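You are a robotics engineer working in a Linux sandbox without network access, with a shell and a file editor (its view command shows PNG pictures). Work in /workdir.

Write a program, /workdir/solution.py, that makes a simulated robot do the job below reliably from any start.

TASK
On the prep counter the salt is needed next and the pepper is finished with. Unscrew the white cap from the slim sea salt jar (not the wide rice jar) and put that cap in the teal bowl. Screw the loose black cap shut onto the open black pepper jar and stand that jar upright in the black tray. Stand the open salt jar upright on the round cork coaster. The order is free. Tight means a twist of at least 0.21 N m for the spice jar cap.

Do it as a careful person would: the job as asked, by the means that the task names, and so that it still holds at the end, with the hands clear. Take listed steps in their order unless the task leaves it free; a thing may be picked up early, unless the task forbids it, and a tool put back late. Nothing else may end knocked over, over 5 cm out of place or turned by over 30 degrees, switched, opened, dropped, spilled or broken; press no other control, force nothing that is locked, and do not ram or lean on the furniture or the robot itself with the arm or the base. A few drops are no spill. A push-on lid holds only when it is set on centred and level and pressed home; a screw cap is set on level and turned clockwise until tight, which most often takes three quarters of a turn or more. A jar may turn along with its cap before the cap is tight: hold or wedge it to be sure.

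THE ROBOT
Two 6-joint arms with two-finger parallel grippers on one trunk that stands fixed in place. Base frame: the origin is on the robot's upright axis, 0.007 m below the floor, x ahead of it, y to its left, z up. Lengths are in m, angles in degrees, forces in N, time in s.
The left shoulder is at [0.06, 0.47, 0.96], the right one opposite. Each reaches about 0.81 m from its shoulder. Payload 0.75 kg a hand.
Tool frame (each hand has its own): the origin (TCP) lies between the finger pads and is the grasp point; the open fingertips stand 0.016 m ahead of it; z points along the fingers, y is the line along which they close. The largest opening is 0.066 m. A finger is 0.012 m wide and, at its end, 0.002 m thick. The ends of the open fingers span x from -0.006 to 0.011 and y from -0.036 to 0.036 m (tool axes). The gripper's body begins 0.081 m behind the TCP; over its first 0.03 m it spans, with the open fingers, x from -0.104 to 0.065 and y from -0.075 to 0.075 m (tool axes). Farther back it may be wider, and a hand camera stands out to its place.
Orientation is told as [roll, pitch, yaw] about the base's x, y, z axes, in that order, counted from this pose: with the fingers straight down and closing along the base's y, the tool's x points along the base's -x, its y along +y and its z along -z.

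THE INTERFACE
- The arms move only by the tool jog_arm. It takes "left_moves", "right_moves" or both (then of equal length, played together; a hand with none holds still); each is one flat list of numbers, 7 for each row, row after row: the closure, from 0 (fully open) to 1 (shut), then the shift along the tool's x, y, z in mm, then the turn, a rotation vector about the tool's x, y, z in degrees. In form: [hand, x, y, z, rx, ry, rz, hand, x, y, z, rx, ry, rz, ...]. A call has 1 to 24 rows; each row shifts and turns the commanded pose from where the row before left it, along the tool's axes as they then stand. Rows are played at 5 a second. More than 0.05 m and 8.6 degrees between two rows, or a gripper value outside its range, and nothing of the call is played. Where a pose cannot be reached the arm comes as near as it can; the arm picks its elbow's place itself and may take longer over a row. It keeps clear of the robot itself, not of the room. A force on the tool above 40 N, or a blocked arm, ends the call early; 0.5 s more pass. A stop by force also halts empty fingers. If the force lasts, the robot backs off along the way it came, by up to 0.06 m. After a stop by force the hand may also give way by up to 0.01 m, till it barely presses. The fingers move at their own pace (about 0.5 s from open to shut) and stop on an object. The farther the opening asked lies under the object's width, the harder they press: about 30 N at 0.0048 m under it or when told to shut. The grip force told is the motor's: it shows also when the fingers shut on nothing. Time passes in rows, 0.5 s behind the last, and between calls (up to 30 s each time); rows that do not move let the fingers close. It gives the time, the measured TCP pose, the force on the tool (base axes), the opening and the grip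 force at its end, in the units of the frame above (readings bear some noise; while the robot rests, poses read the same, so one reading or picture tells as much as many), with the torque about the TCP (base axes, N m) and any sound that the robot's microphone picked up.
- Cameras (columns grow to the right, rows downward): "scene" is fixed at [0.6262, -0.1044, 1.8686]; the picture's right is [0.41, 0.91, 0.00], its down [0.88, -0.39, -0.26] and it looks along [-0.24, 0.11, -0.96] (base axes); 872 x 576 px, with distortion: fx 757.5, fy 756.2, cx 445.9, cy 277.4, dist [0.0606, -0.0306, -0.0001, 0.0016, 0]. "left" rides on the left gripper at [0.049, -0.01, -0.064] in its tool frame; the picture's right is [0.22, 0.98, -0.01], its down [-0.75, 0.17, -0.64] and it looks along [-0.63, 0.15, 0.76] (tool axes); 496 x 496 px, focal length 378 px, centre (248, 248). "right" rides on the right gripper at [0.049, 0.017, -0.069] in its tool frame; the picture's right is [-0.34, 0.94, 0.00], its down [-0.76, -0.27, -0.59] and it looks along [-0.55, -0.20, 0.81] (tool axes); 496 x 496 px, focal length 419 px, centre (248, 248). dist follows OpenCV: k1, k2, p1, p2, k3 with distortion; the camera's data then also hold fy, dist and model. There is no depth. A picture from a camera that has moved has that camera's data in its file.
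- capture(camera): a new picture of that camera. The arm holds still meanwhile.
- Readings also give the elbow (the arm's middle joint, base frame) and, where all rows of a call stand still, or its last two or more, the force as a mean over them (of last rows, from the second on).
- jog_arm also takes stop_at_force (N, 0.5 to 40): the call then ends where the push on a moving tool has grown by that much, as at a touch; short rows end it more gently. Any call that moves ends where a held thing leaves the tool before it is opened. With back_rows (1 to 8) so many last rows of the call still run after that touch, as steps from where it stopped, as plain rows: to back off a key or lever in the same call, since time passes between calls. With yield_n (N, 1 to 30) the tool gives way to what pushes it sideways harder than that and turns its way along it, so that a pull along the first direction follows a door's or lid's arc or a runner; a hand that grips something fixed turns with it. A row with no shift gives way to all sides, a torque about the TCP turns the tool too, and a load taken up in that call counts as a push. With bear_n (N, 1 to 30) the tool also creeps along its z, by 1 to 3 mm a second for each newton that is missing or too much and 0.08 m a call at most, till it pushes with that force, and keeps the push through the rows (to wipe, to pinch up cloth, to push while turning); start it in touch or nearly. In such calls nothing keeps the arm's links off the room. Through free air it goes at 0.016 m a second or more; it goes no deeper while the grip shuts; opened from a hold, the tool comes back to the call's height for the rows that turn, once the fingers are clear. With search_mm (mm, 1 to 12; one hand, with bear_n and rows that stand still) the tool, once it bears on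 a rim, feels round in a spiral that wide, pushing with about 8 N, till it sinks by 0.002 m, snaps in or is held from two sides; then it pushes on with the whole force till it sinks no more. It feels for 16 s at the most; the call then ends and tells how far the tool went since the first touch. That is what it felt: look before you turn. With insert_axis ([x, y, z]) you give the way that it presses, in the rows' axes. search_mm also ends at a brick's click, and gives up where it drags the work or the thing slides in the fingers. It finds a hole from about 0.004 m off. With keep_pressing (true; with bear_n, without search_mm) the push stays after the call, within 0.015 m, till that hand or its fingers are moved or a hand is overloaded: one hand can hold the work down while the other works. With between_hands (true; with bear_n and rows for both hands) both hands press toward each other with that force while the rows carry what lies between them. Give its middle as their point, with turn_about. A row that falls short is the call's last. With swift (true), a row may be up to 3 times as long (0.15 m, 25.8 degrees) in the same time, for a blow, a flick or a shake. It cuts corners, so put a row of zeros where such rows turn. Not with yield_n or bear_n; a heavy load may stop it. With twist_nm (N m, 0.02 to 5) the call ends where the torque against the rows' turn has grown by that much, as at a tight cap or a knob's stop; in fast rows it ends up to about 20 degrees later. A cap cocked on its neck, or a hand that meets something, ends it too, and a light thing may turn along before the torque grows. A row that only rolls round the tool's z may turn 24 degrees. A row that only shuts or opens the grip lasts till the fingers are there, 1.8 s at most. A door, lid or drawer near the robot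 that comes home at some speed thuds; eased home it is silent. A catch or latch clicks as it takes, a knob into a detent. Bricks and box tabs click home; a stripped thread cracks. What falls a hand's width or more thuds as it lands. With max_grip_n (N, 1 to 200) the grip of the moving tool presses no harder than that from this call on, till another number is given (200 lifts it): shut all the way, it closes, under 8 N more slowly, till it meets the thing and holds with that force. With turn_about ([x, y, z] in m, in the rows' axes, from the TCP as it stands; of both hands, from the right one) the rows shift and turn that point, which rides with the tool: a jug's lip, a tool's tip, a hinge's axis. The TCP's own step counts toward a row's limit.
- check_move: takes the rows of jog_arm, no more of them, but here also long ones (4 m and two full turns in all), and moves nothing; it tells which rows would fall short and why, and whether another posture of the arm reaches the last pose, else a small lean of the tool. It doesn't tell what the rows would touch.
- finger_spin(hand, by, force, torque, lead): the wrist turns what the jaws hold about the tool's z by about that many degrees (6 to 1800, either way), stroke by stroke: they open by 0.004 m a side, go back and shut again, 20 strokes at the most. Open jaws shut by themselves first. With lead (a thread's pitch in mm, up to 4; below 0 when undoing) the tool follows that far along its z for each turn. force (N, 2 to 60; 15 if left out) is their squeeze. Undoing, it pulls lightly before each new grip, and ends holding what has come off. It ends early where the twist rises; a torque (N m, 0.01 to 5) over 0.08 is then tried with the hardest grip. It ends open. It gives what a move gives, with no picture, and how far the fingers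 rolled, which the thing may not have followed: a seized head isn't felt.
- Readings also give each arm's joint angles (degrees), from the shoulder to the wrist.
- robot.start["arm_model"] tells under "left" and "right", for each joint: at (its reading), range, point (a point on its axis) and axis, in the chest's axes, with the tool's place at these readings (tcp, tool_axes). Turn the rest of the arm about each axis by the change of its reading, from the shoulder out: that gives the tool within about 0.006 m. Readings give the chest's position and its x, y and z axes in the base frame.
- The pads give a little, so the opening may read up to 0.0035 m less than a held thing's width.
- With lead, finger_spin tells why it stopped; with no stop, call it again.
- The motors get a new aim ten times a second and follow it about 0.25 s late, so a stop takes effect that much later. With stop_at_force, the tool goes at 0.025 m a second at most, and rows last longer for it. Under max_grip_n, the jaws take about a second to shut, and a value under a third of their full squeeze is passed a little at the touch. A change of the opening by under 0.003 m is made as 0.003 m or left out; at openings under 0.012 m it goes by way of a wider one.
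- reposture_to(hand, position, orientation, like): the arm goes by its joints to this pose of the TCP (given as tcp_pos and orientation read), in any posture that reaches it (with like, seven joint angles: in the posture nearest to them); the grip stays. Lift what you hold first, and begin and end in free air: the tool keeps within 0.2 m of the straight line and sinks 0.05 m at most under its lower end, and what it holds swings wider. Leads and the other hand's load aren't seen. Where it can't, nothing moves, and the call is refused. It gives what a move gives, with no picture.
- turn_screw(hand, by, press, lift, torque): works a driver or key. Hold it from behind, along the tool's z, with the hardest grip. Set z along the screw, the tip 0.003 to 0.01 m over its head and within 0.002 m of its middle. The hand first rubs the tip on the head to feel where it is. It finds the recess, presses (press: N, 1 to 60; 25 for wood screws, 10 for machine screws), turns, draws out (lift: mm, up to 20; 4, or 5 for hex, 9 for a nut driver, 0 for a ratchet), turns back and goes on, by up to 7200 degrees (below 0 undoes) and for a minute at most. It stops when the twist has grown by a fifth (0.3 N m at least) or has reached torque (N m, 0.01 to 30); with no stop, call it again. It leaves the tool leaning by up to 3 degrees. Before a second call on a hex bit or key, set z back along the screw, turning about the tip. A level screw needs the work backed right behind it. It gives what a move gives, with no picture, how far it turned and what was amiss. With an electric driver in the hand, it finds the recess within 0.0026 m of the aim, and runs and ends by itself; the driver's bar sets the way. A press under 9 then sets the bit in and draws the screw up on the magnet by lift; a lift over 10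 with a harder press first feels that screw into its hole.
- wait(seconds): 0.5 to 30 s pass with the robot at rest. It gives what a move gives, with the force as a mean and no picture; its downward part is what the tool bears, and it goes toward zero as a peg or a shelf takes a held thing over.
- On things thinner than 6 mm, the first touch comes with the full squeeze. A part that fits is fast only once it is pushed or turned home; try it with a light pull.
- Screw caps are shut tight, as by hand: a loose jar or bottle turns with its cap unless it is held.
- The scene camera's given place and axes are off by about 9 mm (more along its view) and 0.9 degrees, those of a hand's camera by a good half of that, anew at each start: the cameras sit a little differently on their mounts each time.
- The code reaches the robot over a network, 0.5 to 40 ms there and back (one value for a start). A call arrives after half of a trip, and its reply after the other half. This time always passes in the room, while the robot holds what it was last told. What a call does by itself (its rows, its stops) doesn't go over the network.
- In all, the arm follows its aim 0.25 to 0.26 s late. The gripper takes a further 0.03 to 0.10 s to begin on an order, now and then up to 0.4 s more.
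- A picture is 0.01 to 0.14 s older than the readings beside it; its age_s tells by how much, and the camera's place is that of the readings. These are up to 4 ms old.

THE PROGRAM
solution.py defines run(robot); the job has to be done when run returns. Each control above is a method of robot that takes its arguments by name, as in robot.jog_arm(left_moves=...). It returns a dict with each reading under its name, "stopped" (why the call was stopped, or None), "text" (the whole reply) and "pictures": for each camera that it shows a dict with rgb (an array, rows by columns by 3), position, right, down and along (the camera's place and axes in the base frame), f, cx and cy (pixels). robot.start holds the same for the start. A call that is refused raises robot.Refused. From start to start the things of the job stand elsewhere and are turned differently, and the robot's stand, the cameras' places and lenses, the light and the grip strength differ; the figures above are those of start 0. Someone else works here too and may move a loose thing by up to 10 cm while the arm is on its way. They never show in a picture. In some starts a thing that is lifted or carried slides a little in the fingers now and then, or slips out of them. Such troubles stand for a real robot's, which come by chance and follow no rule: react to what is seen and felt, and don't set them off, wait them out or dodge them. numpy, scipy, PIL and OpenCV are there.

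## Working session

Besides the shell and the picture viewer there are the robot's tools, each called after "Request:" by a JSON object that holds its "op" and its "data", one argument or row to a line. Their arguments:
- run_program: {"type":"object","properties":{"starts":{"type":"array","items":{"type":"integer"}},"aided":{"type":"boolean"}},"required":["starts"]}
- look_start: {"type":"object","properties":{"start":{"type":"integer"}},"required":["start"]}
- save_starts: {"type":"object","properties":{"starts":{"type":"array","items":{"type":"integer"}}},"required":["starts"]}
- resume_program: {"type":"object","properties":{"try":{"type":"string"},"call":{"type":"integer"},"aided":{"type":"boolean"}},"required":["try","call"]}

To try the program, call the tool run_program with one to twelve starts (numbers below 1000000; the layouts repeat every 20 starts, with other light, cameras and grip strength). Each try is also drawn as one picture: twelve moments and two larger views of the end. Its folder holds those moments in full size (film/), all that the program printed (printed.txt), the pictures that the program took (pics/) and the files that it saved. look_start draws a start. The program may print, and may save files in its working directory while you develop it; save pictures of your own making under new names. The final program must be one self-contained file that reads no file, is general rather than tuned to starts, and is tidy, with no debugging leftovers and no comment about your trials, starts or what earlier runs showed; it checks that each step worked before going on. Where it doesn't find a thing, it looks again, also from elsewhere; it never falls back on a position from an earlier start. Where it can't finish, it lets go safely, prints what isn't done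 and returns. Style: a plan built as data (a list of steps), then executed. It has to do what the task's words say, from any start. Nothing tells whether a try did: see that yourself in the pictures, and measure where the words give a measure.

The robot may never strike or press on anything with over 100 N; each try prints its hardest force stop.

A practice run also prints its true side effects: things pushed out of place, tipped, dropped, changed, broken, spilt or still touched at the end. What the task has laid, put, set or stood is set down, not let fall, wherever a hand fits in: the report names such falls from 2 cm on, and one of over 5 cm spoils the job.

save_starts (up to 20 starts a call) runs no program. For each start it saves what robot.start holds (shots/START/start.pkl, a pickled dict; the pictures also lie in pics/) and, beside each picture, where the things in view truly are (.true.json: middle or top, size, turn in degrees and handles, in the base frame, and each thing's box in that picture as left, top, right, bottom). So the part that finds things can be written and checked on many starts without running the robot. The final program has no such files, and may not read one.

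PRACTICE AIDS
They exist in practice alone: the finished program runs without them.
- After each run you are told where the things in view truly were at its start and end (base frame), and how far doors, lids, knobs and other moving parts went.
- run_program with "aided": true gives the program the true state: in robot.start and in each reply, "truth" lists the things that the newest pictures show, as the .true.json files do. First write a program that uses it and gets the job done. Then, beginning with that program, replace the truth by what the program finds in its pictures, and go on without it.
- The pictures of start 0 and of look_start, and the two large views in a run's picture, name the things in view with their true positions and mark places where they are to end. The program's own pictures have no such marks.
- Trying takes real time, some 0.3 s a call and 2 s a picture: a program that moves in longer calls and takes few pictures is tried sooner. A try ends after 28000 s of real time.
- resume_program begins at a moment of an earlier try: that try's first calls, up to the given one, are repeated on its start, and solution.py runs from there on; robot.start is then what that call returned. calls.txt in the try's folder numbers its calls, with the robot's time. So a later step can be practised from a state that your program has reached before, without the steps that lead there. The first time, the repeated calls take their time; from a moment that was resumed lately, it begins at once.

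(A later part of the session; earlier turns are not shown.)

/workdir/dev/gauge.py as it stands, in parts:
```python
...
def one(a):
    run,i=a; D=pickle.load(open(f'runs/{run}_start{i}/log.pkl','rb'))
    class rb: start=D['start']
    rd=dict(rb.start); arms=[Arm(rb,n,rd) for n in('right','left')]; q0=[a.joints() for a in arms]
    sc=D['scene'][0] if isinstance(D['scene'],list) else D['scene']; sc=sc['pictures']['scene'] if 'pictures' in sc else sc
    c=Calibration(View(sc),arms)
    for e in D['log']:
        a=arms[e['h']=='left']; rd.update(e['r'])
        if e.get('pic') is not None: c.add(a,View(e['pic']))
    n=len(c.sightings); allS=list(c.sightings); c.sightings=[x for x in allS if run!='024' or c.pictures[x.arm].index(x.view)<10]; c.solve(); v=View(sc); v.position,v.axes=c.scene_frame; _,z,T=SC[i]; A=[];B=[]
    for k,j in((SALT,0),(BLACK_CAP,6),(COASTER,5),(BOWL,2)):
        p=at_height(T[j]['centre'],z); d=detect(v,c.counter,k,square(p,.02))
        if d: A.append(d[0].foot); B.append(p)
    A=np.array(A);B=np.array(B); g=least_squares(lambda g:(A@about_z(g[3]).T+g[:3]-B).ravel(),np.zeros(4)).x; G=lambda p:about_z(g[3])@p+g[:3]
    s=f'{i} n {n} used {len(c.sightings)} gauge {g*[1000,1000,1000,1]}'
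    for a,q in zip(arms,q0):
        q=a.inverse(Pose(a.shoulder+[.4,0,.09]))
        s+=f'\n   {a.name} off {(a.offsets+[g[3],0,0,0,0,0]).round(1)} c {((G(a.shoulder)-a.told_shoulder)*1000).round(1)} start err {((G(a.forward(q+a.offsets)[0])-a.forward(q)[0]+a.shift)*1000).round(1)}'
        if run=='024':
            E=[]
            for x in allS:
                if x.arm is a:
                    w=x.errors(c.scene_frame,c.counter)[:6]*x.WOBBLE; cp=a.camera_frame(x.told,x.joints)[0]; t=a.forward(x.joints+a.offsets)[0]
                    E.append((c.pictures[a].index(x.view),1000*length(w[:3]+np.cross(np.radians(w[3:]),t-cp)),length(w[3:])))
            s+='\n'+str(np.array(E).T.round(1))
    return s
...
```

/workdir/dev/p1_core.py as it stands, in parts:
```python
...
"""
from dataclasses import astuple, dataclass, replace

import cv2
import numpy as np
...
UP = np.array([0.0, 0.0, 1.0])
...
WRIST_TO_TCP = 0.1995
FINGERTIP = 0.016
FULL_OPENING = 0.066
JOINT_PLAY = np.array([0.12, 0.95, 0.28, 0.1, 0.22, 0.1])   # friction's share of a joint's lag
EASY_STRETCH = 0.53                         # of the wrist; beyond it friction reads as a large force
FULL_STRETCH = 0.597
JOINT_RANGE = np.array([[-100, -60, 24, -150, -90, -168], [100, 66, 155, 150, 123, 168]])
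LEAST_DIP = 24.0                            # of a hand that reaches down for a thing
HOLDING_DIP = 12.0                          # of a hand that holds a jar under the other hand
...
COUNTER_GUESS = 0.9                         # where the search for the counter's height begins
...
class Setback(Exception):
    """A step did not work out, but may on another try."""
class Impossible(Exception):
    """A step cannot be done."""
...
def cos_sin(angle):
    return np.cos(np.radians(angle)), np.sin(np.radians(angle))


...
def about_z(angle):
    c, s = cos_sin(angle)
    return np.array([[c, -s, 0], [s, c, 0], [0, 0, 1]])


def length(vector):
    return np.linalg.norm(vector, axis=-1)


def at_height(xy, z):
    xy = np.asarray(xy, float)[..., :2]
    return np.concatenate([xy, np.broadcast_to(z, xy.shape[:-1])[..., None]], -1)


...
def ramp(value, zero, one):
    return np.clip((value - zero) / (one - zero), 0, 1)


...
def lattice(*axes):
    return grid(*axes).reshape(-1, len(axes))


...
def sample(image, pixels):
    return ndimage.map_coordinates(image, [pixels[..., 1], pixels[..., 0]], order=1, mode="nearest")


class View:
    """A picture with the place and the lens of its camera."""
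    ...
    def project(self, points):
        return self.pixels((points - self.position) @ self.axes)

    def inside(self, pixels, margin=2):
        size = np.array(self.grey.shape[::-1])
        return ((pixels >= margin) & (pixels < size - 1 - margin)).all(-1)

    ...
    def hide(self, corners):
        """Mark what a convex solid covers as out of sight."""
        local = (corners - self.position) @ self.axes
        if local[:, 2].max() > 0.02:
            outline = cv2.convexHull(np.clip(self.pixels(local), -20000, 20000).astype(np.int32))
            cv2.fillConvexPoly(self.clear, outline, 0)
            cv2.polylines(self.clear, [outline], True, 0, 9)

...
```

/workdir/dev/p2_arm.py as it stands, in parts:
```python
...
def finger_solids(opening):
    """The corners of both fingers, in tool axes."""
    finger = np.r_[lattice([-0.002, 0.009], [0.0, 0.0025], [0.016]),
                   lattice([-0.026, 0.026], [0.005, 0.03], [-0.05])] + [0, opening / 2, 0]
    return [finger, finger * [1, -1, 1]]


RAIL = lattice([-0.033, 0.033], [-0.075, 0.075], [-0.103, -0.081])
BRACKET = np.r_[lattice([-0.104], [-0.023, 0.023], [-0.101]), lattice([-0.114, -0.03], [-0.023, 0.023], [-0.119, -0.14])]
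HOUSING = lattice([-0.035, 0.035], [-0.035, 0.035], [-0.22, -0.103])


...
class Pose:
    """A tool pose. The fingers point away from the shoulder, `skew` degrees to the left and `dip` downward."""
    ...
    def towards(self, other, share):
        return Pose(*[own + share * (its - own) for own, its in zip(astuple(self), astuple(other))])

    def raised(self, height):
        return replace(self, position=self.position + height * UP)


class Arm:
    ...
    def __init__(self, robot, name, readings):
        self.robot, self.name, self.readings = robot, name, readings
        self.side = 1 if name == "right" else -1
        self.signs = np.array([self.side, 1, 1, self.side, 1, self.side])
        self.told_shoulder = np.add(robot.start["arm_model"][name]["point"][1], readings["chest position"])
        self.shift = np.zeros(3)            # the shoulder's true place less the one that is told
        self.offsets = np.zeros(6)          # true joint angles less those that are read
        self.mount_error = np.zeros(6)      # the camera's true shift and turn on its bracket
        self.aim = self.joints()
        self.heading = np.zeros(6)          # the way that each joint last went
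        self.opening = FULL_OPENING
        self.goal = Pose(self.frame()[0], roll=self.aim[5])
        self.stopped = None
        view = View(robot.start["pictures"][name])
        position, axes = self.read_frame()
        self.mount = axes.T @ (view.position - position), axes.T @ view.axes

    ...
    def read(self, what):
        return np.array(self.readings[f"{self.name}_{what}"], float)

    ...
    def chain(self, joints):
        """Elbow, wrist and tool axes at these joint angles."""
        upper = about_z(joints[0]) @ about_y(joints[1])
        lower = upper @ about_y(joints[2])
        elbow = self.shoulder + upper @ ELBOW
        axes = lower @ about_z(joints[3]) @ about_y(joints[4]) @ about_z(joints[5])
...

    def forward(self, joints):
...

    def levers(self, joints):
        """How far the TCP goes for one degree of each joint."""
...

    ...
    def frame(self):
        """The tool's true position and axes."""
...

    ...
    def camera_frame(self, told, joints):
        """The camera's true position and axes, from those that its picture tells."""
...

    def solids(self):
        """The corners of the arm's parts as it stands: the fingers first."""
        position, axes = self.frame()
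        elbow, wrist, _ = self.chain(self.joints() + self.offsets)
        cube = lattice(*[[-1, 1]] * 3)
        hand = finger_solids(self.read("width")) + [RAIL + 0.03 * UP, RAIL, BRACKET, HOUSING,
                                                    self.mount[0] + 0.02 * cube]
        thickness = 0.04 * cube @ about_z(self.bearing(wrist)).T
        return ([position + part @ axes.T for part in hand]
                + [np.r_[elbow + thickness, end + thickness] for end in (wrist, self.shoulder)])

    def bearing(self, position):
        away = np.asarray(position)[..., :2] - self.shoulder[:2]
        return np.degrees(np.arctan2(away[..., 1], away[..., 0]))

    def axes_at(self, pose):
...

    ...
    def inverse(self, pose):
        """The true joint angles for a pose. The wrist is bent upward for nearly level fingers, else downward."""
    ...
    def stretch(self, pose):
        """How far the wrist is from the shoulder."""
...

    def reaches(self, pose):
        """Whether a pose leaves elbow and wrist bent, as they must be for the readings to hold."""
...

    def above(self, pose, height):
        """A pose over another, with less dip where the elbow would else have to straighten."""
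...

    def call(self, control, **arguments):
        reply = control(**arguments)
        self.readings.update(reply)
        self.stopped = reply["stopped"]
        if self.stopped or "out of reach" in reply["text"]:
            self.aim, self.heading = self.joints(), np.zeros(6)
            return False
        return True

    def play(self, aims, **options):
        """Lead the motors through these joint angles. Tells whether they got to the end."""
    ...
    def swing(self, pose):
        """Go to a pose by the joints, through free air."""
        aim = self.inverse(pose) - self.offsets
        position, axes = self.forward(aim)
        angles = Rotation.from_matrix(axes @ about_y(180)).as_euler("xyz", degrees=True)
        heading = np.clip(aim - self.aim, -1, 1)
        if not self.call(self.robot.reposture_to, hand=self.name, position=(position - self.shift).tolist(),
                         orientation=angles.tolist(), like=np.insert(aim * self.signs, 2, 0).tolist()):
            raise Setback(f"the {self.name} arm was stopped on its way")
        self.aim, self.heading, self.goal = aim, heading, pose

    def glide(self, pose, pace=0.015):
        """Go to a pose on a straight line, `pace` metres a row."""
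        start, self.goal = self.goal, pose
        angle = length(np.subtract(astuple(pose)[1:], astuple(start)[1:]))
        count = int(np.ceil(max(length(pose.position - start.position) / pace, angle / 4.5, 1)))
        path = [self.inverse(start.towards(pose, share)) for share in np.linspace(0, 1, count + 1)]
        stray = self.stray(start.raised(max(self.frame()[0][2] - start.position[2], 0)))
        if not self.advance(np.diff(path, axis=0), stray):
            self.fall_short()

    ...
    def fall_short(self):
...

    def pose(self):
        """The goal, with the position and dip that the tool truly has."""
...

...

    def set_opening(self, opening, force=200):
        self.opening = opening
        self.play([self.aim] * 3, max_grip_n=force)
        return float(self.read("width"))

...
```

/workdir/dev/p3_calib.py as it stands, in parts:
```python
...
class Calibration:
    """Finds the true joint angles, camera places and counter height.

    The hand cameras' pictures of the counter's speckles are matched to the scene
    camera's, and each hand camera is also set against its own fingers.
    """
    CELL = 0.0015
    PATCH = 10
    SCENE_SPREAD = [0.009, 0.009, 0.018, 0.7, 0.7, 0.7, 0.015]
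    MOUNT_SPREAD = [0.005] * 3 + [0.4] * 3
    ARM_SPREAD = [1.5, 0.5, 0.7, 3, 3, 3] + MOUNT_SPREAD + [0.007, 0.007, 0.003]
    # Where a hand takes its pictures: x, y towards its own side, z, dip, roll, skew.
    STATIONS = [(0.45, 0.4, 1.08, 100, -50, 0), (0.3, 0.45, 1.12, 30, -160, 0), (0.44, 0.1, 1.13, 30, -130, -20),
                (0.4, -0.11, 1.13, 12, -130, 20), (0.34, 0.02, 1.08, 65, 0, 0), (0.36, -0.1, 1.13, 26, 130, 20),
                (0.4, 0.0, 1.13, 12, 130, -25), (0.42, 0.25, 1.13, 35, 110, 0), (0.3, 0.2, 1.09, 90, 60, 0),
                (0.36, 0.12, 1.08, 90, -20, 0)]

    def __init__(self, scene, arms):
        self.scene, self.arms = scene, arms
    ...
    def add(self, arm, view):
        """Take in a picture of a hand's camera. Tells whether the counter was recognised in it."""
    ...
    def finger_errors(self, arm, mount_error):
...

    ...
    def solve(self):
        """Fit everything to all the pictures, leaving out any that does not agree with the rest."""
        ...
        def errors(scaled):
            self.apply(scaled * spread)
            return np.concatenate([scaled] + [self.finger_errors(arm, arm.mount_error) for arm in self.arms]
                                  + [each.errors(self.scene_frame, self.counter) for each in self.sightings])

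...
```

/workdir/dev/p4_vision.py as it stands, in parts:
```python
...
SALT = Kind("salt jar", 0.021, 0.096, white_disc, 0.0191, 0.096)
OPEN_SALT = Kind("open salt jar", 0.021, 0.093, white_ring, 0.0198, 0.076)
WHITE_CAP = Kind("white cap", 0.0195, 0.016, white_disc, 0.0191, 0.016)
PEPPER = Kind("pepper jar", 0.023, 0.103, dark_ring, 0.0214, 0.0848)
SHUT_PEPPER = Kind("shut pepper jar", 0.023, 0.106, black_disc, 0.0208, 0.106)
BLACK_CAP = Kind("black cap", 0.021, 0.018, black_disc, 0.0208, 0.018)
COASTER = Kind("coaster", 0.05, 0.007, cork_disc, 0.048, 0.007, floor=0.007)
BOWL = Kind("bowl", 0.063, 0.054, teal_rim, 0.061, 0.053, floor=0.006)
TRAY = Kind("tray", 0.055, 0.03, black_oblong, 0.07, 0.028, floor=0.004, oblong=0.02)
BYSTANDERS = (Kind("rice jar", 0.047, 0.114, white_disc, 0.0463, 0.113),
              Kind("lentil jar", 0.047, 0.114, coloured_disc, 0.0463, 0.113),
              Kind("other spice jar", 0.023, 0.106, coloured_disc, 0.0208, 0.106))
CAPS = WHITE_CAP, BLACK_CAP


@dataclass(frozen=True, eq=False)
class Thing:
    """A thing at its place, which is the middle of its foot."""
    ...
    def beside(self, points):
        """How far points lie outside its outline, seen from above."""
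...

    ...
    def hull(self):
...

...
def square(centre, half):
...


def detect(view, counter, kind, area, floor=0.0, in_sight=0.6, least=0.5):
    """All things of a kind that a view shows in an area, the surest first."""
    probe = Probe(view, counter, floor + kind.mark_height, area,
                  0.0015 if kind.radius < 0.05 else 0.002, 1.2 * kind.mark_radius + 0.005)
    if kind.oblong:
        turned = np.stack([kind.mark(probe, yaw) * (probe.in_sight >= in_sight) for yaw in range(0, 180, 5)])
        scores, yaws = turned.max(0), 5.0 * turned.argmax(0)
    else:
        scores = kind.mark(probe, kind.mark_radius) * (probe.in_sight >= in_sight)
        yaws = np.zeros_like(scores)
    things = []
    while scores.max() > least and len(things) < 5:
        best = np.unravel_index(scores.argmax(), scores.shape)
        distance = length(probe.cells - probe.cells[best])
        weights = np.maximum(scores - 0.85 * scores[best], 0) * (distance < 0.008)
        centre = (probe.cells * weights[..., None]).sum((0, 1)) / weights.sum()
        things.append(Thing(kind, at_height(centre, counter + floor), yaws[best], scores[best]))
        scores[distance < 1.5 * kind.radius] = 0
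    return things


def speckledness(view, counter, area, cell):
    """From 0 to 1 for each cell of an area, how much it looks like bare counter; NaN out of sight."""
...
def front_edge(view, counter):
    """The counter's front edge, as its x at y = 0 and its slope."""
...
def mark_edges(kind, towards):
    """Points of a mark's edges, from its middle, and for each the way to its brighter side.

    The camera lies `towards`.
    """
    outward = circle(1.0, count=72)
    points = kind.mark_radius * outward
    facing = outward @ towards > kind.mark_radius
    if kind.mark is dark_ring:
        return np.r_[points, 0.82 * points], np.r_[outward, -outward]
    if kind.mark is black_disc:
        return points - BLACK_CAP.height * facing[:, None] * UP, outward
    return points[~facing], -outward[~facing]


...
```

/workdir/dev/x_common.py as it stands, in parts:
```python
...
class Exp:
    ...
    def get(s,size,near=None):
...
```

```bash
cd /workdir && sed -n '20p;23p;27,30p' runs/024_start11/printed.txt; python3 dev/gauge.py
```

```text
left [-52.  29.  67. 106. -28.  28.] [ 0.2 -0.4 -1.   0.5 -0.5 -1. ] [-11.7  13.4  -3.5]
left [-65.  14.  92. -92. -35. -47.] [-0.2 -2.3 -0.1  0.1 -0.5  0.2] [  9.  -14.7  -0.6]
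left [ -69.   30.   63. -110.  -29.  -94.] [-0.1 -0.5 -0.1 -0.5 -0.1  0.4] [1.3 0.7 3.2]
left [-44.   6. 102.  86. -30. 121.] [ 0.2 -2.2 -0.2  1.  -0.1 -0.7] [  9.7 -11.6  -0.9]
left [ -51.   20.   66.   31.   47. -168.] [-0.1 -0.3 -0.9 -0.3  0.3 -0. ] [-10.5  12.4  -5.6]
left [-28.  -5.  98. -26.  51. 158.] [ 0.1 -1.9  0.1 -0.3 -0.1 -0.1] [10.  -6.6  0.3]
11 n 32 used 20 gauge [ 5.45  3.9  -0.55 -0.75]
   right off [ 0.1 -0.1 -0.7  0.2 -1.7 -0.8] c [-9.4 -1.7 -1.5] start err [-1.1 -0.5  3.3]
[[ 0.   1.   2.   3.   4.   5.   6.   7.   8.   9.  10.  11.  12.  13.  14.  15. ]
 [ 1.4  0.9  0.4  0.4  0.7  0.6  0.9  0.5  0.5  0.4  0.9  0.3  0.8  0.9  0.6  1. ]
 [ 0.2  0.3  0.2  0.1  0.1  0.1  0.1  0.1  0.1  0.1  0.2  0.1  0.2  0.1  0.2  0.2]]
   left off [ 0.8 -0.2 -0.  -2.8  4.1 -2.7] c [15.7  3.5  0. ] start err [ 1.2 -1.1  2.5]
[[ 0.   1.   2.   3.   4.   5.   6.   7.   8.   9.  10.  11.  12.  13.  14.  15. ]
 [ 1.3  0.8  0.6  0.9  0.2  0.4  0.5  1.   0.6  0.5  1.6  0.9  0.7  0.9  0.6  0.8]
 [ 0.2  0.1  0.2  0.1  0.1  0.1  0.1  0.2  0.   0.   0.3  0.1  0.1  0.1  0.1  0.2]]
8 n 32 used 20 gauge [ 1.8  -1.98 -0.33  0.66]
   right off [ 0.3 -0.1 -0.5 -0.4  4.3  5.3] c [11.9 -0.8 -1.5] start err [-1.3 -0.4  2.3]
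[[ 0.   1.   2.   3.   4.   5.   6.   7.   8.   9.  10.  11.  12.  13.  14.  15. ]
 [ 1.3  1.1  0.4  0.4  0.4  0.6  0.6  0.5  1.2  0.5  1.4  1.   0.5  1.   0.4  1.2]
 [ 0.2  0.2  0.1  0.1  0.1  0.1  0.1  0.2  0.1  0.1  0.2  0.   0.2  0.1  0.   0.2]]
   left off [ 1.  -0.3  0.2 -3.5 -2.3 -2.1] c [-6.   3.2  0.4] start err [ 1.1 -1.6  1.7]
[[ 0.   1.   2.   3.   4.   5.   6.   7.   8.   9.  10.  11.  12.  13.  14.  15. ]
 [ 0.9  0.7  0.5  0.4  0.8  0.6  0.8  0.7  0.3  0.4  0.9  0.5  0.8  0.4  0.6  0.7]
 [ 0.1  0.1  0.1  0.1  0.1  0.   0.1  0.1  0.   0.1  0.1  0.1  0.   0.1  0.   0.1]]
6 n 39 used 39 gauge [-5.62 -0.72  0.71  0.25]
   right off [ 1.2 -0.   0.1 -3.8 -1.  -1.2] c [-3.4  1.8  0.4] start err [ 0.1 -2.6  0.8]
   left off [ 0.3  0.1  0.1 -1.  -2.  -3.9] c [-7.8  0.8  1.1] start err [-0.7 -0.4  0.2]
16 n 42 used 42 gauge [ 1.22 -1.29  0.59 -0.05]
   right off [ 0.1  0.2 -0.4 -0.4  1.  -0.2] c [0.5 0.1 0.3] start err [-1.3 -0.7  1.4]
   left off [-0.3 -0.5  0.4  0.4 -1.3 -0.4] c [-1.3  0.7  1.1] start err [1.1 0.1 2.2]
0 n 58 used 58 gauge [-4.85  2.52  4.13 -0.11]
   right off [ 0.7 -0.2  0.3 -2.5 -1.7  2. ] c [-6.6  2.6  2.3] start err [-1.8 -0.9  2.4]
   left off [ 1.   0.2  0.6 -3.4 -1.   1. ] c [-2.1  4.7  5.9] start err [-0.4  0.1  1.6]
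2 n 61 used 61 gauge [-1.87 -3.89  1.85 -0.04]
   right off [-1.6 -0.4  0.5  5.2 -0.1 -1.8] c [ 0.  -5.2  2. ] start err [-1.4  1.6  3.2]
   left off [-0.1  0.2 -0.  -0.7 -1.4  0.3] c [-4.6  2.8  2.6] start err [0.5 0.2 1.6]
```

```bash
cd /workdir && python3 - <<'E'
def edit(p,*pairs):
    s=open(p).read()
    for a,b in pairs:
        if isinstance(a,tuple):
            i=s.index(a[0]); j=s.index(a[1],i); s=s[:i]+b+s[j:]
        else:
            assert s.count(a)==1,(a,s.count(a)); s=s.replace(a,b)
    open(p,'w').write(s)
import inspect; open('dev/ed.py','w').write('''def edit(p,*pairs):
    p='/workdir/dev/'+p; s=open(p).read()
    for a,b in pairs:
        if isinstance(a,tuple):
            i=s.index(a[0]); j=s.index(a[1],i) if a[1] else len(s); s=s[:i]+b+s[j:]
        else:
            assert s.count(a)==1,(a,s.count(a)); s=s.replace(a,b)
    open(p,'w').write(s)
''')
edit('dev/p3_calib.py',('[0.007, 0.007, 0.003]','[0.015, 0.01, 0.003]'),
 ('''            return np.concatenate([scaled] + [self.finger_errors(arm, arm.mount_error) for arm in self.arms]
''','''            return np.concatenate([scaled] + [arm.misreading() / self.TCP_SPREAD for arm in self.arms]
                                  + [self.finger_errors(arm, arm.mount_error) for arm in self.arms]
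'''),('    MOUNT_SPREAD = [0.005]','    TCP_SPREAD = [0.002, 0.002, 0.005]\n    MOUNT_SPREAD = [0.005]'))
edit('dev/p4_vision.py',('dark_ring, 0.0214, 0.0848)','dark_ring, 0.0214, 0.072)'),
 ('return np.r_[points, 0.82 * points], np.r_[outward, -outward]','return np.r_[points, 0.82 * points] + (PEPPER_SHOULDER - kind.mark_height) * UP, np.r_[outward, -outward]'),
 ('CAPS = WHITE_CAP, BLACK_CAP\n','CAPS = WHITE_CAP, BLACK_CAP\nJARS = SALT, OPEN_SALT, SHUT_PEPPER, PEPPER\nPLACES = COASTER, BOWL, TRAY\nPEPPER_SHOULDER = 0.0848    # the height of the ring that a close look shows round the open jar\'s neck\n'))
edit('dev/p2_arm.py',
 (('    finger = np.r_[','    return [finger'),'''    finger = np.r_[lattice([-0.003, 0.01], [0.0, 0.0025], [0.016]),
                   lattice([-0.026, 0.036], [0.005, 0.03], [-0.05]),
                   lattice([-0.026, 0.044], [0.005, 0.03], [-0.075])] + [0, opening / 2, 0]
'''),
 ('[-0.22, -0.103])\n','[-0.26, -0.103])\nCUBE = lattice([-1, 1], [-1, 1], [-1, 1])\n'),
 ('''    def raised(self, height):
        return replace(self, position=self.position + height * UP)
''','''    def shifted(self, shift):
        return replace(self, position=self.position + shift)

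    def raised(self, height):
        return self.shifted(height * UP)
'''),
 ('''        self.stopped = None
''','''        self.home = Pose(np.array([0.3, self.told_shoulder[1], 1.15]))
        self.stopped = None
        self.load = None                    # what it carries, with the foot in tool axes
'''),
 (('    def solids','    def bearing'),'''    def misreading(self):
        """How far the TCP is from where it is read while the hand hangs straight ahead."""
        joints = np.array([0, 0, 90, 0, 90, 0])
        return self.forward(joints + self.offsets)[0] - self.forward(joints)[0] + self.shift

    def hand_solids(self, opening):
        camera = self.mount[0] - 0.018 * self.mount[1][:, 2] + 0.01 * CUBE
        return finger_solids(opening) + [RAIL, BRACKET, HOUSING, camera]

    @lru_cache
    def skin(self, opening):
        """Points all over the hand, in tool axes."""
        shares = np.linspace(0, 0.5, 5)[:, None, None, None]
        points = np.concatenate([(corners + shares * (corners[:, None] - corners)).reshape(-1, 3)
                                 for corners in self.hand_solids(opening)])
        return points[np.unique(np.round(points / 0.008), axis=0, return_index=True)[1]]

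    def solids(self):
        """The corners of the arm's parts as it stands: the fingers first."""
        position, axes = self.frame()
        elbow, wrist, _ = self.chain(self.joints() + self.offsets)
        thickness = 0.04 * CUBE @ about_z(self.bearing(wrist)).T
        return ([position + part @ axes.T for part in self.hand_solids(self.read("width")) + [RAIL + 0.02 * UP]]
                + [np.r_[elbow + thickness, end + thickness] for end in (wrist, self.shoulder)])

'''),
 (('        heading = np.clip(aim - self.aim, -1, 1)','    def glide'),'''        heading, self.goal = np.clip(aim - self.aim, -1, 1), pose
        for _ in range(2):
            if self.call(self.robot.reposture_to, hand=self.name, position=(position - self.shift).tolist(),
                         orientation=angles.tolist(), like=np.insert(aim * self.signs, 2, 0).tolist()):
                self.aim, self.heading = aim, heading
                self.play([aim])
                return
        self.fall_short()

'''),
 ('''        reply = control(**arguments)
''','''        try:
            reply = control(**arguments)
        except self.robot.Refused as refusal:
            reply = {"stopped": f"refused ({refusal})"}
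'''),
 ('''    def set_opening''','''    def press(self, force):
        """Bear down on what the hand grips by about that many newtons more."""
        self.play([self.aim - COMPLIANCE * force * share * self.levers(self.inverse(self.goal))[2]
                   for share in (0.25, 0.5, 0.75, 1, 1)])

    def set_opening'''))
edit('dev/p1_core.py',('from dataclasses import astuple, dataclass, replace\n','from dataclasses import astuple, dataclass, replace\nfrom functools import lru_cache\n'),
 ('FINGERTIP = 0.016\n',''),('FULL_OPENING = 0.066\n','FULL_OPENING = 0.066\nCAP_OPENING = 0.054\nCOMPLIANCE = 13.0                           # degrees that a joint gives for each N on a lever of 1 m a degree\n'))
E
cat > dev/p5_room.py <<'E'
# ---------------------------------------------------------------- the room

class Room:
    """The counter and the things on it, as the cameras have last shown them."""
    AREA = np.array([[0.22, -0.56], [0.84, 0.5]])
    CELL = 0.002
    LOOKOUTS = [(0.3, 0.2, 1.2, 90), (0.38, 0.12, 1.17, 75), (0.26, 0.4, 1.2, 95), (0.42, 0.32, 1.18, 85)]

    def __init__(self, robot, arms):
        self.robot, self.arms = robot, arms
        self.counter, self.scene_frame, self.edge, self.view = COUNTER_GUESS, None, None, None
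        self.things = dict.fromkeys([BLACK_CAP, SALT, PEPPER, *PLACES])
        self.bystanders = []
        self.wary = True        # whether a thing counts as gone when a part view does not show it

    def capture(self, camera):
        return View(self.robot.capture(camera=camera)["pictures"][camera])

    def calibrate(self):
        calibration = Calibration(self.capture("scene"), self.arms)
        for arm in self.arms:
            for x, y, z, dip, roll, skew in calibration.STATIONS:
                arm.swing(Pose(np.array([x, -arm.side * y, z]), dip, arm.side * roll, arm.side * skew))
                calibration.add(arm, self.capture(arm.name))
            arm.swing(arm.home)
        calibration.solve()
        self.counter, self.scene_frame = calibration.counter, calibration.scene_frame
        self.edge = front_edge(self.scene_view(), self.counter)

    def scene_view(self):
        view = self.capture("scene")
        view.position, view.axes = self.scene_frame
        for arm in self.arms:
            for solid in arm.solids():
                view.hide(solid)
        return view

    def hand_view(self, arm):
        view = self.capture(arm.name)
        view.position, view.axes = arm.camera_frame((view.position, view.axes), arm.joints())
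        for finger in arm.solids()[:2]:
            view.hide(finger)
        return view

    def knows(self, kind):
        return self.things.get(kind) is not None and self.things[kind].score > 0

    def others(self, *kinds):
        return [thing for thing in self.things.values() if thing and thing.kind not in kinds] + self.bystanders

    def change(self, kind, new_kind):
        self.things[new_kind] = replace(self.things.pop(kind), kind=new_kind)

    def margin(self, points):
        """How far points lie behind the counter's front edge."""
        return points[..., 0] - self.edge[0] - self.edge[1] * points[..., 1]

    def search(self, view, kind, area, in_sight, least):
        """The likeliest thing of a kind in an area, stood on what lies under it; or None."""
        for thing in detect(view, self.counter, kind, area, in_sight, least):
            if self.margin(thing.foot) > 0:
                floors = [other.kind.floor for other in self.others(kind) if other.beside(thing.foot) < 0]
                ray = view.position - thing.foot - kind.mark_height * UP
                return replace(thing, foot=thing.foot + max(floors, default=0) * ray / ray[2])
        return None

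    def locate(self, view, kind):
        """A thing as a view shows it: unchanged if it is hidden, and with a score of 0 if it is gone."""
        known = self.things[kind]
        in_sight = 0.55 if kind in PLACES else 0.85
        if known is None:
            return self.search(view, kind, self.AREA, in_sight, 0.6)
        near = self.search(view, kind, square(known.foot, 0.012), 0.3, 0.35)
        score, sight = near.score if near else 0, known.in_sight(view)
        if score < 0.75:
            area = square(known.foot, 0.12) if known.score else self.AREA
            elsewhere = self.search(view, kind, area, in_sight, max(score + 0.2, 0.72))
            if elsewhere:
                return elsewhere
        if near:
            return near if sight > 0.9 else replace(known, score=score)
        return known if sight < (0.4 if self.wary else 0.9) else replace(known, score=0)

    def survey(self):
        """Look at everything through the scene camera. Returns the things that have been moved."""
        self.view = self.scene_view()
        carried = {arm.load.kind: arm for arm in self.arms if arm.load}
        moved = []
        for kind in CAPS + JARS + PLACES:
            if kind in carried:
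                position, axes = carried[kind].frame()
                self.things[kind] = Thing(kind, position + axes @ carried[kind].load.foot)
            elif kind in self.things:
                before, self.things[kind] = self.things[kind], self.locate(self.view, kind)
                if before and length(self.things[kind].foot - before.foot) > 0.004 + 0.15 * kind.radius:
                    moved.append(kind)
            if self.things.get(kind) and kind not in PLACES:
                self.view.hide(self.things[kind].hull())
        return moved

    def watch(self, *kinds):
        """Make sure that nothing has been moved, and that these things are still there."""
        changed = self.survey() + [kind for kind in kinds if not self.knows(kind)]
        if changed:
            raise Setback(f"the {changed[0].name} is not where it was")

    def take_stock(self):
        """A survey that takes in the tall jars which are no part of the job."""
        self.survey()
        self.bystanders = []
        self.bystanders = [thing for kind in BYSTANDERS
                           for thing in detect(self.view, self.counter, kind, self.AREA, 0.5, 0.55)
                           if self.margin(thing.foot) > 0.04 and self.bareness(thing.foot[None]) < 0.5
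                           and all(other.beside(thing.foot) > 0.7 * kind.radius for other in self.others())]

    def find(self, *kinds):
        """Look for those of these things whose places are not known, with the hands' cameras too."""
        for kind in kinds:
            if kind not in self.things:
                raise Impossible(f"there is no {kind.name}")
            if not self.knows(kind):
                self.survey()
            for arm in self.arms:
                self.look_round(arm, kind)
            if not self.knows(kind):
                raise Impossible(f"the {kind.name} is nowhere to be seen")

    def look_round(self, arm, kind):
        for x, y, z, dip in self.LOOKOUTS:
            if not self.knows(kind):
                arm.swing(Pose(np.array([x, -arm.side * y, z]), dip))
                view = self.hand_view(arm)
                self.things[kind] = self.search(view, kind, square(view.position, 0.33), 0.8, 0.65) or self.things[kind]
        if arm.goal is not arm.home:
            arm.swing(arm.home)

    def bareness(self, spots):
        """From 0 to 1, how much the surroundings of each spot look like bare counter."""
        bare = np.nan_to_num(speckledness(self.view, self.counter, self.AREA, self.CELL), nan=0.6)
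        cells = (spots[:, :2] - self.AREA[0]) / self.CELL
        return sample(ndimage.uniform_filter(bare, 25), cells[:, ::-1])


# ---------------------------------------------------------------- planning

# Ways to grip a thing: dip, roll, skew.
JAR_GRIPS = [(dip, 0, skew) for dip in (45, 55, 36, 30, LEAST_DIP) for skew in (0, -20, 20)]
HOLDING_GRIPS = [(HOLDING_DIP, 0, skew) for skew in (-20, 20, -35, 35)]
UPRIGHT_GRIPS = [(90, roll, 0) for roll in (90, -90, 60, -60, 120, -120, 30, -30, 0, 155, -155)]
CAP_GRIPS = UPRIGHT_GRIPS + [(dip, 0, skew) for dip in (70, 60, 50) for skew in (0, -30, 30)]
BOWL_OPENING = 0.046


@dataclass(frozen=True)
class Option:
    """One way to do something. The cost grows as the arm stretches and as the hand comes near other things."""
    cost: float = np.inf
    arm: Arm = None
    pose: Pose = None


def cheapest(options):
    return min([Option(), *options], key=lambda option: option.cost)


def grip_pose(arm, thing, dip, roll, skew):
    """Where the hand is when it grips a standing thing."""
    if thing.kind in CAPS:
        return Pose(thing.foot + (0.019 if dip == 90 else 0.021) * UP, dip, roll, skew)
    if dip > HOLDING_DIP:
        return Pose(thing.foot + 0.055 * UP, dip, roll, skew)
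    cos, sin = cos_sin(dip)
    camera_depth = (arm.mount[0][0] + 0.018) * cos + (arm.mount[0][2] - 0.017) * sin
    short = -0.004 * np.array(cos_sin(arm.bearing(thing.foot) + skew))
    return Pose(thing.foot + at_height(short, camera_depth + 0.006), dip, roll, skew)


def turning_pose(turner, jar, holder, hold):
    """Where a hand is in mid stroke on a jar's cap, turned so that it fits beside the holding hand."""
    height = 0.101 if jar.kind is SALT else 0.109
    return Pose(jar.foot + height * UP, 90, turner.bearing(jar.foot) - holder.bearing(hold.position) - hold.skew)


def strain(arm, pose, others, opening=FULL_OPENING):
    """The cost of a pose among other things."""
    if not arm.reaches(pose):
        return np.inf
    skin = pose.position + arm.skin(opening) @ arm.axes_at(pose).T
    gap = min((other.gap(skin).min() for other in others), default=1)
    if gap < 0.003:
        return np.inf
    return ramp(arm.stretch(pose), 0.52, FULL_STRETCH) ** 2 + 2 * ramp(gap, 0.03, 0.003) ** 2


class Planner:
    """Chooses hands, grips, spots and routes."""
    HANDLING = 0.5          # the cost of picking a thing up at all

    def __init__(self, room):
        self.room, self.arms = room, room.arms

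    def pick(self, arm, thing, grips, others):
        poses = [grip_pose(arm, thing, *grip) for grip in grips]
        return cheapest(Option(strain(arm, pose, others), arm, pose) for pose in poses)

    def into_bowl(self, arm):
        """How a hand gets a cap lowest into the bowl without touching the rim."""
        middle, others = self.room.things[BOWL].foot, self.room.others(WHITE_CAP)
        outward = at_height(cos_sin(arm.bearing(middle)), 0)
        poses = [Pose(middle + shift * outward + height * UP, dip) for height in np.arange(0.039, 0.064, 0.002)
                 for shift in (-0.005, 0, -0.01, 0.005, -0.015, 0.01, -0.02) for dip in range(84, 29, -3)]
        return cheapest(Option(0.3 * strain(arm, pose, others, BOWL_OPENING)
                               + ramp(pose.position[2] - middle[2], 0.04, 0.06), arm, pose) for pose in poses)

    def transfer(self, thing, foot):
        """The best grip for carrying a thing to another foot."""
        others, options = self.room.others(thing.kind), []
        for arm in self.arms:
            for rank, grip in enumerate(CAP_GRIPS if thing.kind in CAPS else JAR_GRIPS):
                poses = [grip_pose(arm, each, *grip) for each in (thing, replace(thing, foot=foot))]
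                if thing.kind in CAPS or all(arm.reaches(pose.raised(0.03)) for pose in poses):
                    cost = self.HANDLING + 0.01 * rank + sum(strain(arm, pose, others) for pose in poses)
                    options.append(Option(cost + 0.5 * length(foot - thing.foot), arm, poses[0]))
        return cheapest(options)

    def teamwork(self, jar, others):
        """The best hold on a jar for the other hand to turn its cap."""
        options = []
        for holder, turner in (self.arms, self.arms[::-1]):
            bowl = self.room.things[BOWL] if jar.kind is SALT else None
            handover = 1.5 * bool(bowl and length(bowl.foot - turner.shoulder) > 0.76)
            for grip in HOLDING_GRIPS:
                hold = grip_pose(holder, jar, *grip)
                turning = turning_pose(turner, jar, holder, hold)
                cost = strain(turner, turning, others) + handover + 0.005 * abs(hold.skew)
                if cost < np.inf and 65 < abs(turning.roll) < 120:
                    options.append(Option(cost + strain(holder, hold, others), holder, hold))
        return cheapest(options)

    def free_spots(self, kind, others):
        """Places on the open counter for a thing, each with a cost for being near the edge or ill seen."""
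        spots = at_height(lattice(np.arange(0.3, 0.53, 0.015), np.arange(-0.45, 0.45, 0.015)), self.room.counter)
        space = np.min([other.beside(spots) for other in others], axis=0) - kind.radius
        shown = self.room.view.inside(self.room.view.project(spots + kind.height * UP), 30)
        spots = spots[(space > 0.012) & (self.room.margin(spots) > 0.035) & shown]
        costs = 0.6 * ramp(self.room.margin(spots), 0.09, 0.03) ** 2 + ramp(self.room.bareness(spots), 0.45, 0.1)
        return [(cost, Thing(kind, spot)) for cost, spot in zip(costs, spots)]

    def best_spot(self, thing, others, use):
        """The thing where `use` of it costs least, counting the way there. It may stay where it is."""
        on_counter = thing.foot[2] < self.room.counter + 0.002
        best, least = thing, use(thing) + (0 if on_counter else 1)
        spots = [(cost + use(spot), spot) for cost, spot in self.free_spots(thing.kind, others)]
        for cost, spot in sorted(spots, key=lambda each: each[0]):
            if cost + self.HANDLING + 0.5 * length(spot.foot - thing.foot) < least:
                cost += self.transfer(thing, spot.foot).cost
                if cost < least:
                    best, least = spot, cost
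        if least == np.inf:
            raise Impossible(f"there is no room to handle the {thing.kind.name}")
        return best

    @staticmethod
    def lifted(arm, pose, z):
        """A carrying pose at another height; a jar has to stay upright."""
        height = z - pose.position[2]
        return arm.above(pose, height) if arm.load.kind in CAPS else pose.raised(height)

    def clear_height(self, arm, pose, others):
        """How high the TCP has to be over a pose for hand and load to clear everything."""
        load = replace(arm.load, foot=arm.axes_at(pose) @ arm.load.foot).hull()
        z = self.room.counter + 0.02 - load[:, 2].min()
        for _ in range(2):
            high = self.lifted(arm, pose, z)
            points = high.position + np.r_[arm.skin(BOWL_OPENING) @ arm.axes_at(high).T, load]
            z += max((other.foot[2] + other.kind.height + 0.018 - points[other.beside(points) < 0.012, 2]).max(initial=0)
                     for other in others)
        return z

    def route(self, arm, target, others):
        """Level legs, each a first and a last pose, that carry a load low to above a target."""
        way = (target.position - arm.goal.position) * [1, 1, 0]
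        across = np.cross(UP, way) / max(length(way), 0.1)
        routes = []
        for bulge in (0, 0.03, -0.03, 0.06, -0.06, 0.1, -0.1, 0.15, -0.15):
            shares = np.linspace(0, 1, 5 * int(np.hypot(length(way), 2 * bulge) / 0.09) + 6)
            poses = [arm.goal.towards(target, share).shifted(bulge * np.sin(np.pi * share) * across)
                     for share in shares[::5]]
            legs, cost = [], 0.15 * abs(bulge)
            for first, last in zip(poses, poses[1:]):
                z = max(self.clear_height(arm, first.towards(last, share), others) for share in np.linspace(0, 1, 6))
                legs.append([self.lifted(arm, pose, z) for pose in (first, last)])
                cost += (not arm.reaches(legs[-1][1])) + 0.1 * ramp(self.room.margin(last.position), 0.04, 0)
            heights = [last.position[2] for _, last in legs]
            routes.append((cost + np.mean(heights) + max(heights), legs))
        return min(routes, key=lambda each: each[0])[1]


E
python3 - <<'E'
exec(open('/workdir/dev/ed.py').read())
edit('p4_vision.py',('def detect(view, counter, kind, area, floor=0.0, in_sight=0.6, least=0.5):','def detect(view, counter, kind, area, in_sight, least):'),('floor + kind.mark_height, area,\n                  0.0015','kind.mark_height, area,\n                  0.0015'),('counter + floor), yaws','counter), yaws'))
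edit('p5_room.py',('''            shares = np.linspace(0, 1, 5 * int(np.hypot(length(way), 2 * bulge) / 0.09) + 6)
''',''),('for share in shares[::5]]','for share in np.linspace(0, 1, int(np.hypot(length(way), 2 * bulge) / 0.09) + 2)]'))
E
sed -i 's/detect(v,c.counter,k,square(p,.02))/detect(v,c.counter,k,square(p,.02),.6,.5)/' dev/gauge.py; python3 dev/gauge.py | grep gauge
```

```text
11 n 32 used 20 gauge [ 0.23 -0.43  0.34 -0.09]
8 n 32 used 20 gauge [-0.18 -1.14  0.28 -0.07]
6 n 39 used 39 gauge [-0.55 -2.44  0.57  0.06]
16 n 42 used 42 gauge [ 0.14  0.44  0.87 -0.12]
0 n 58 used 58 gauge [-1.25 -0.    3.49 -0.12]
2 n 61 used 61 gauge [-0.52  1.87  2.06 -0.12]
```

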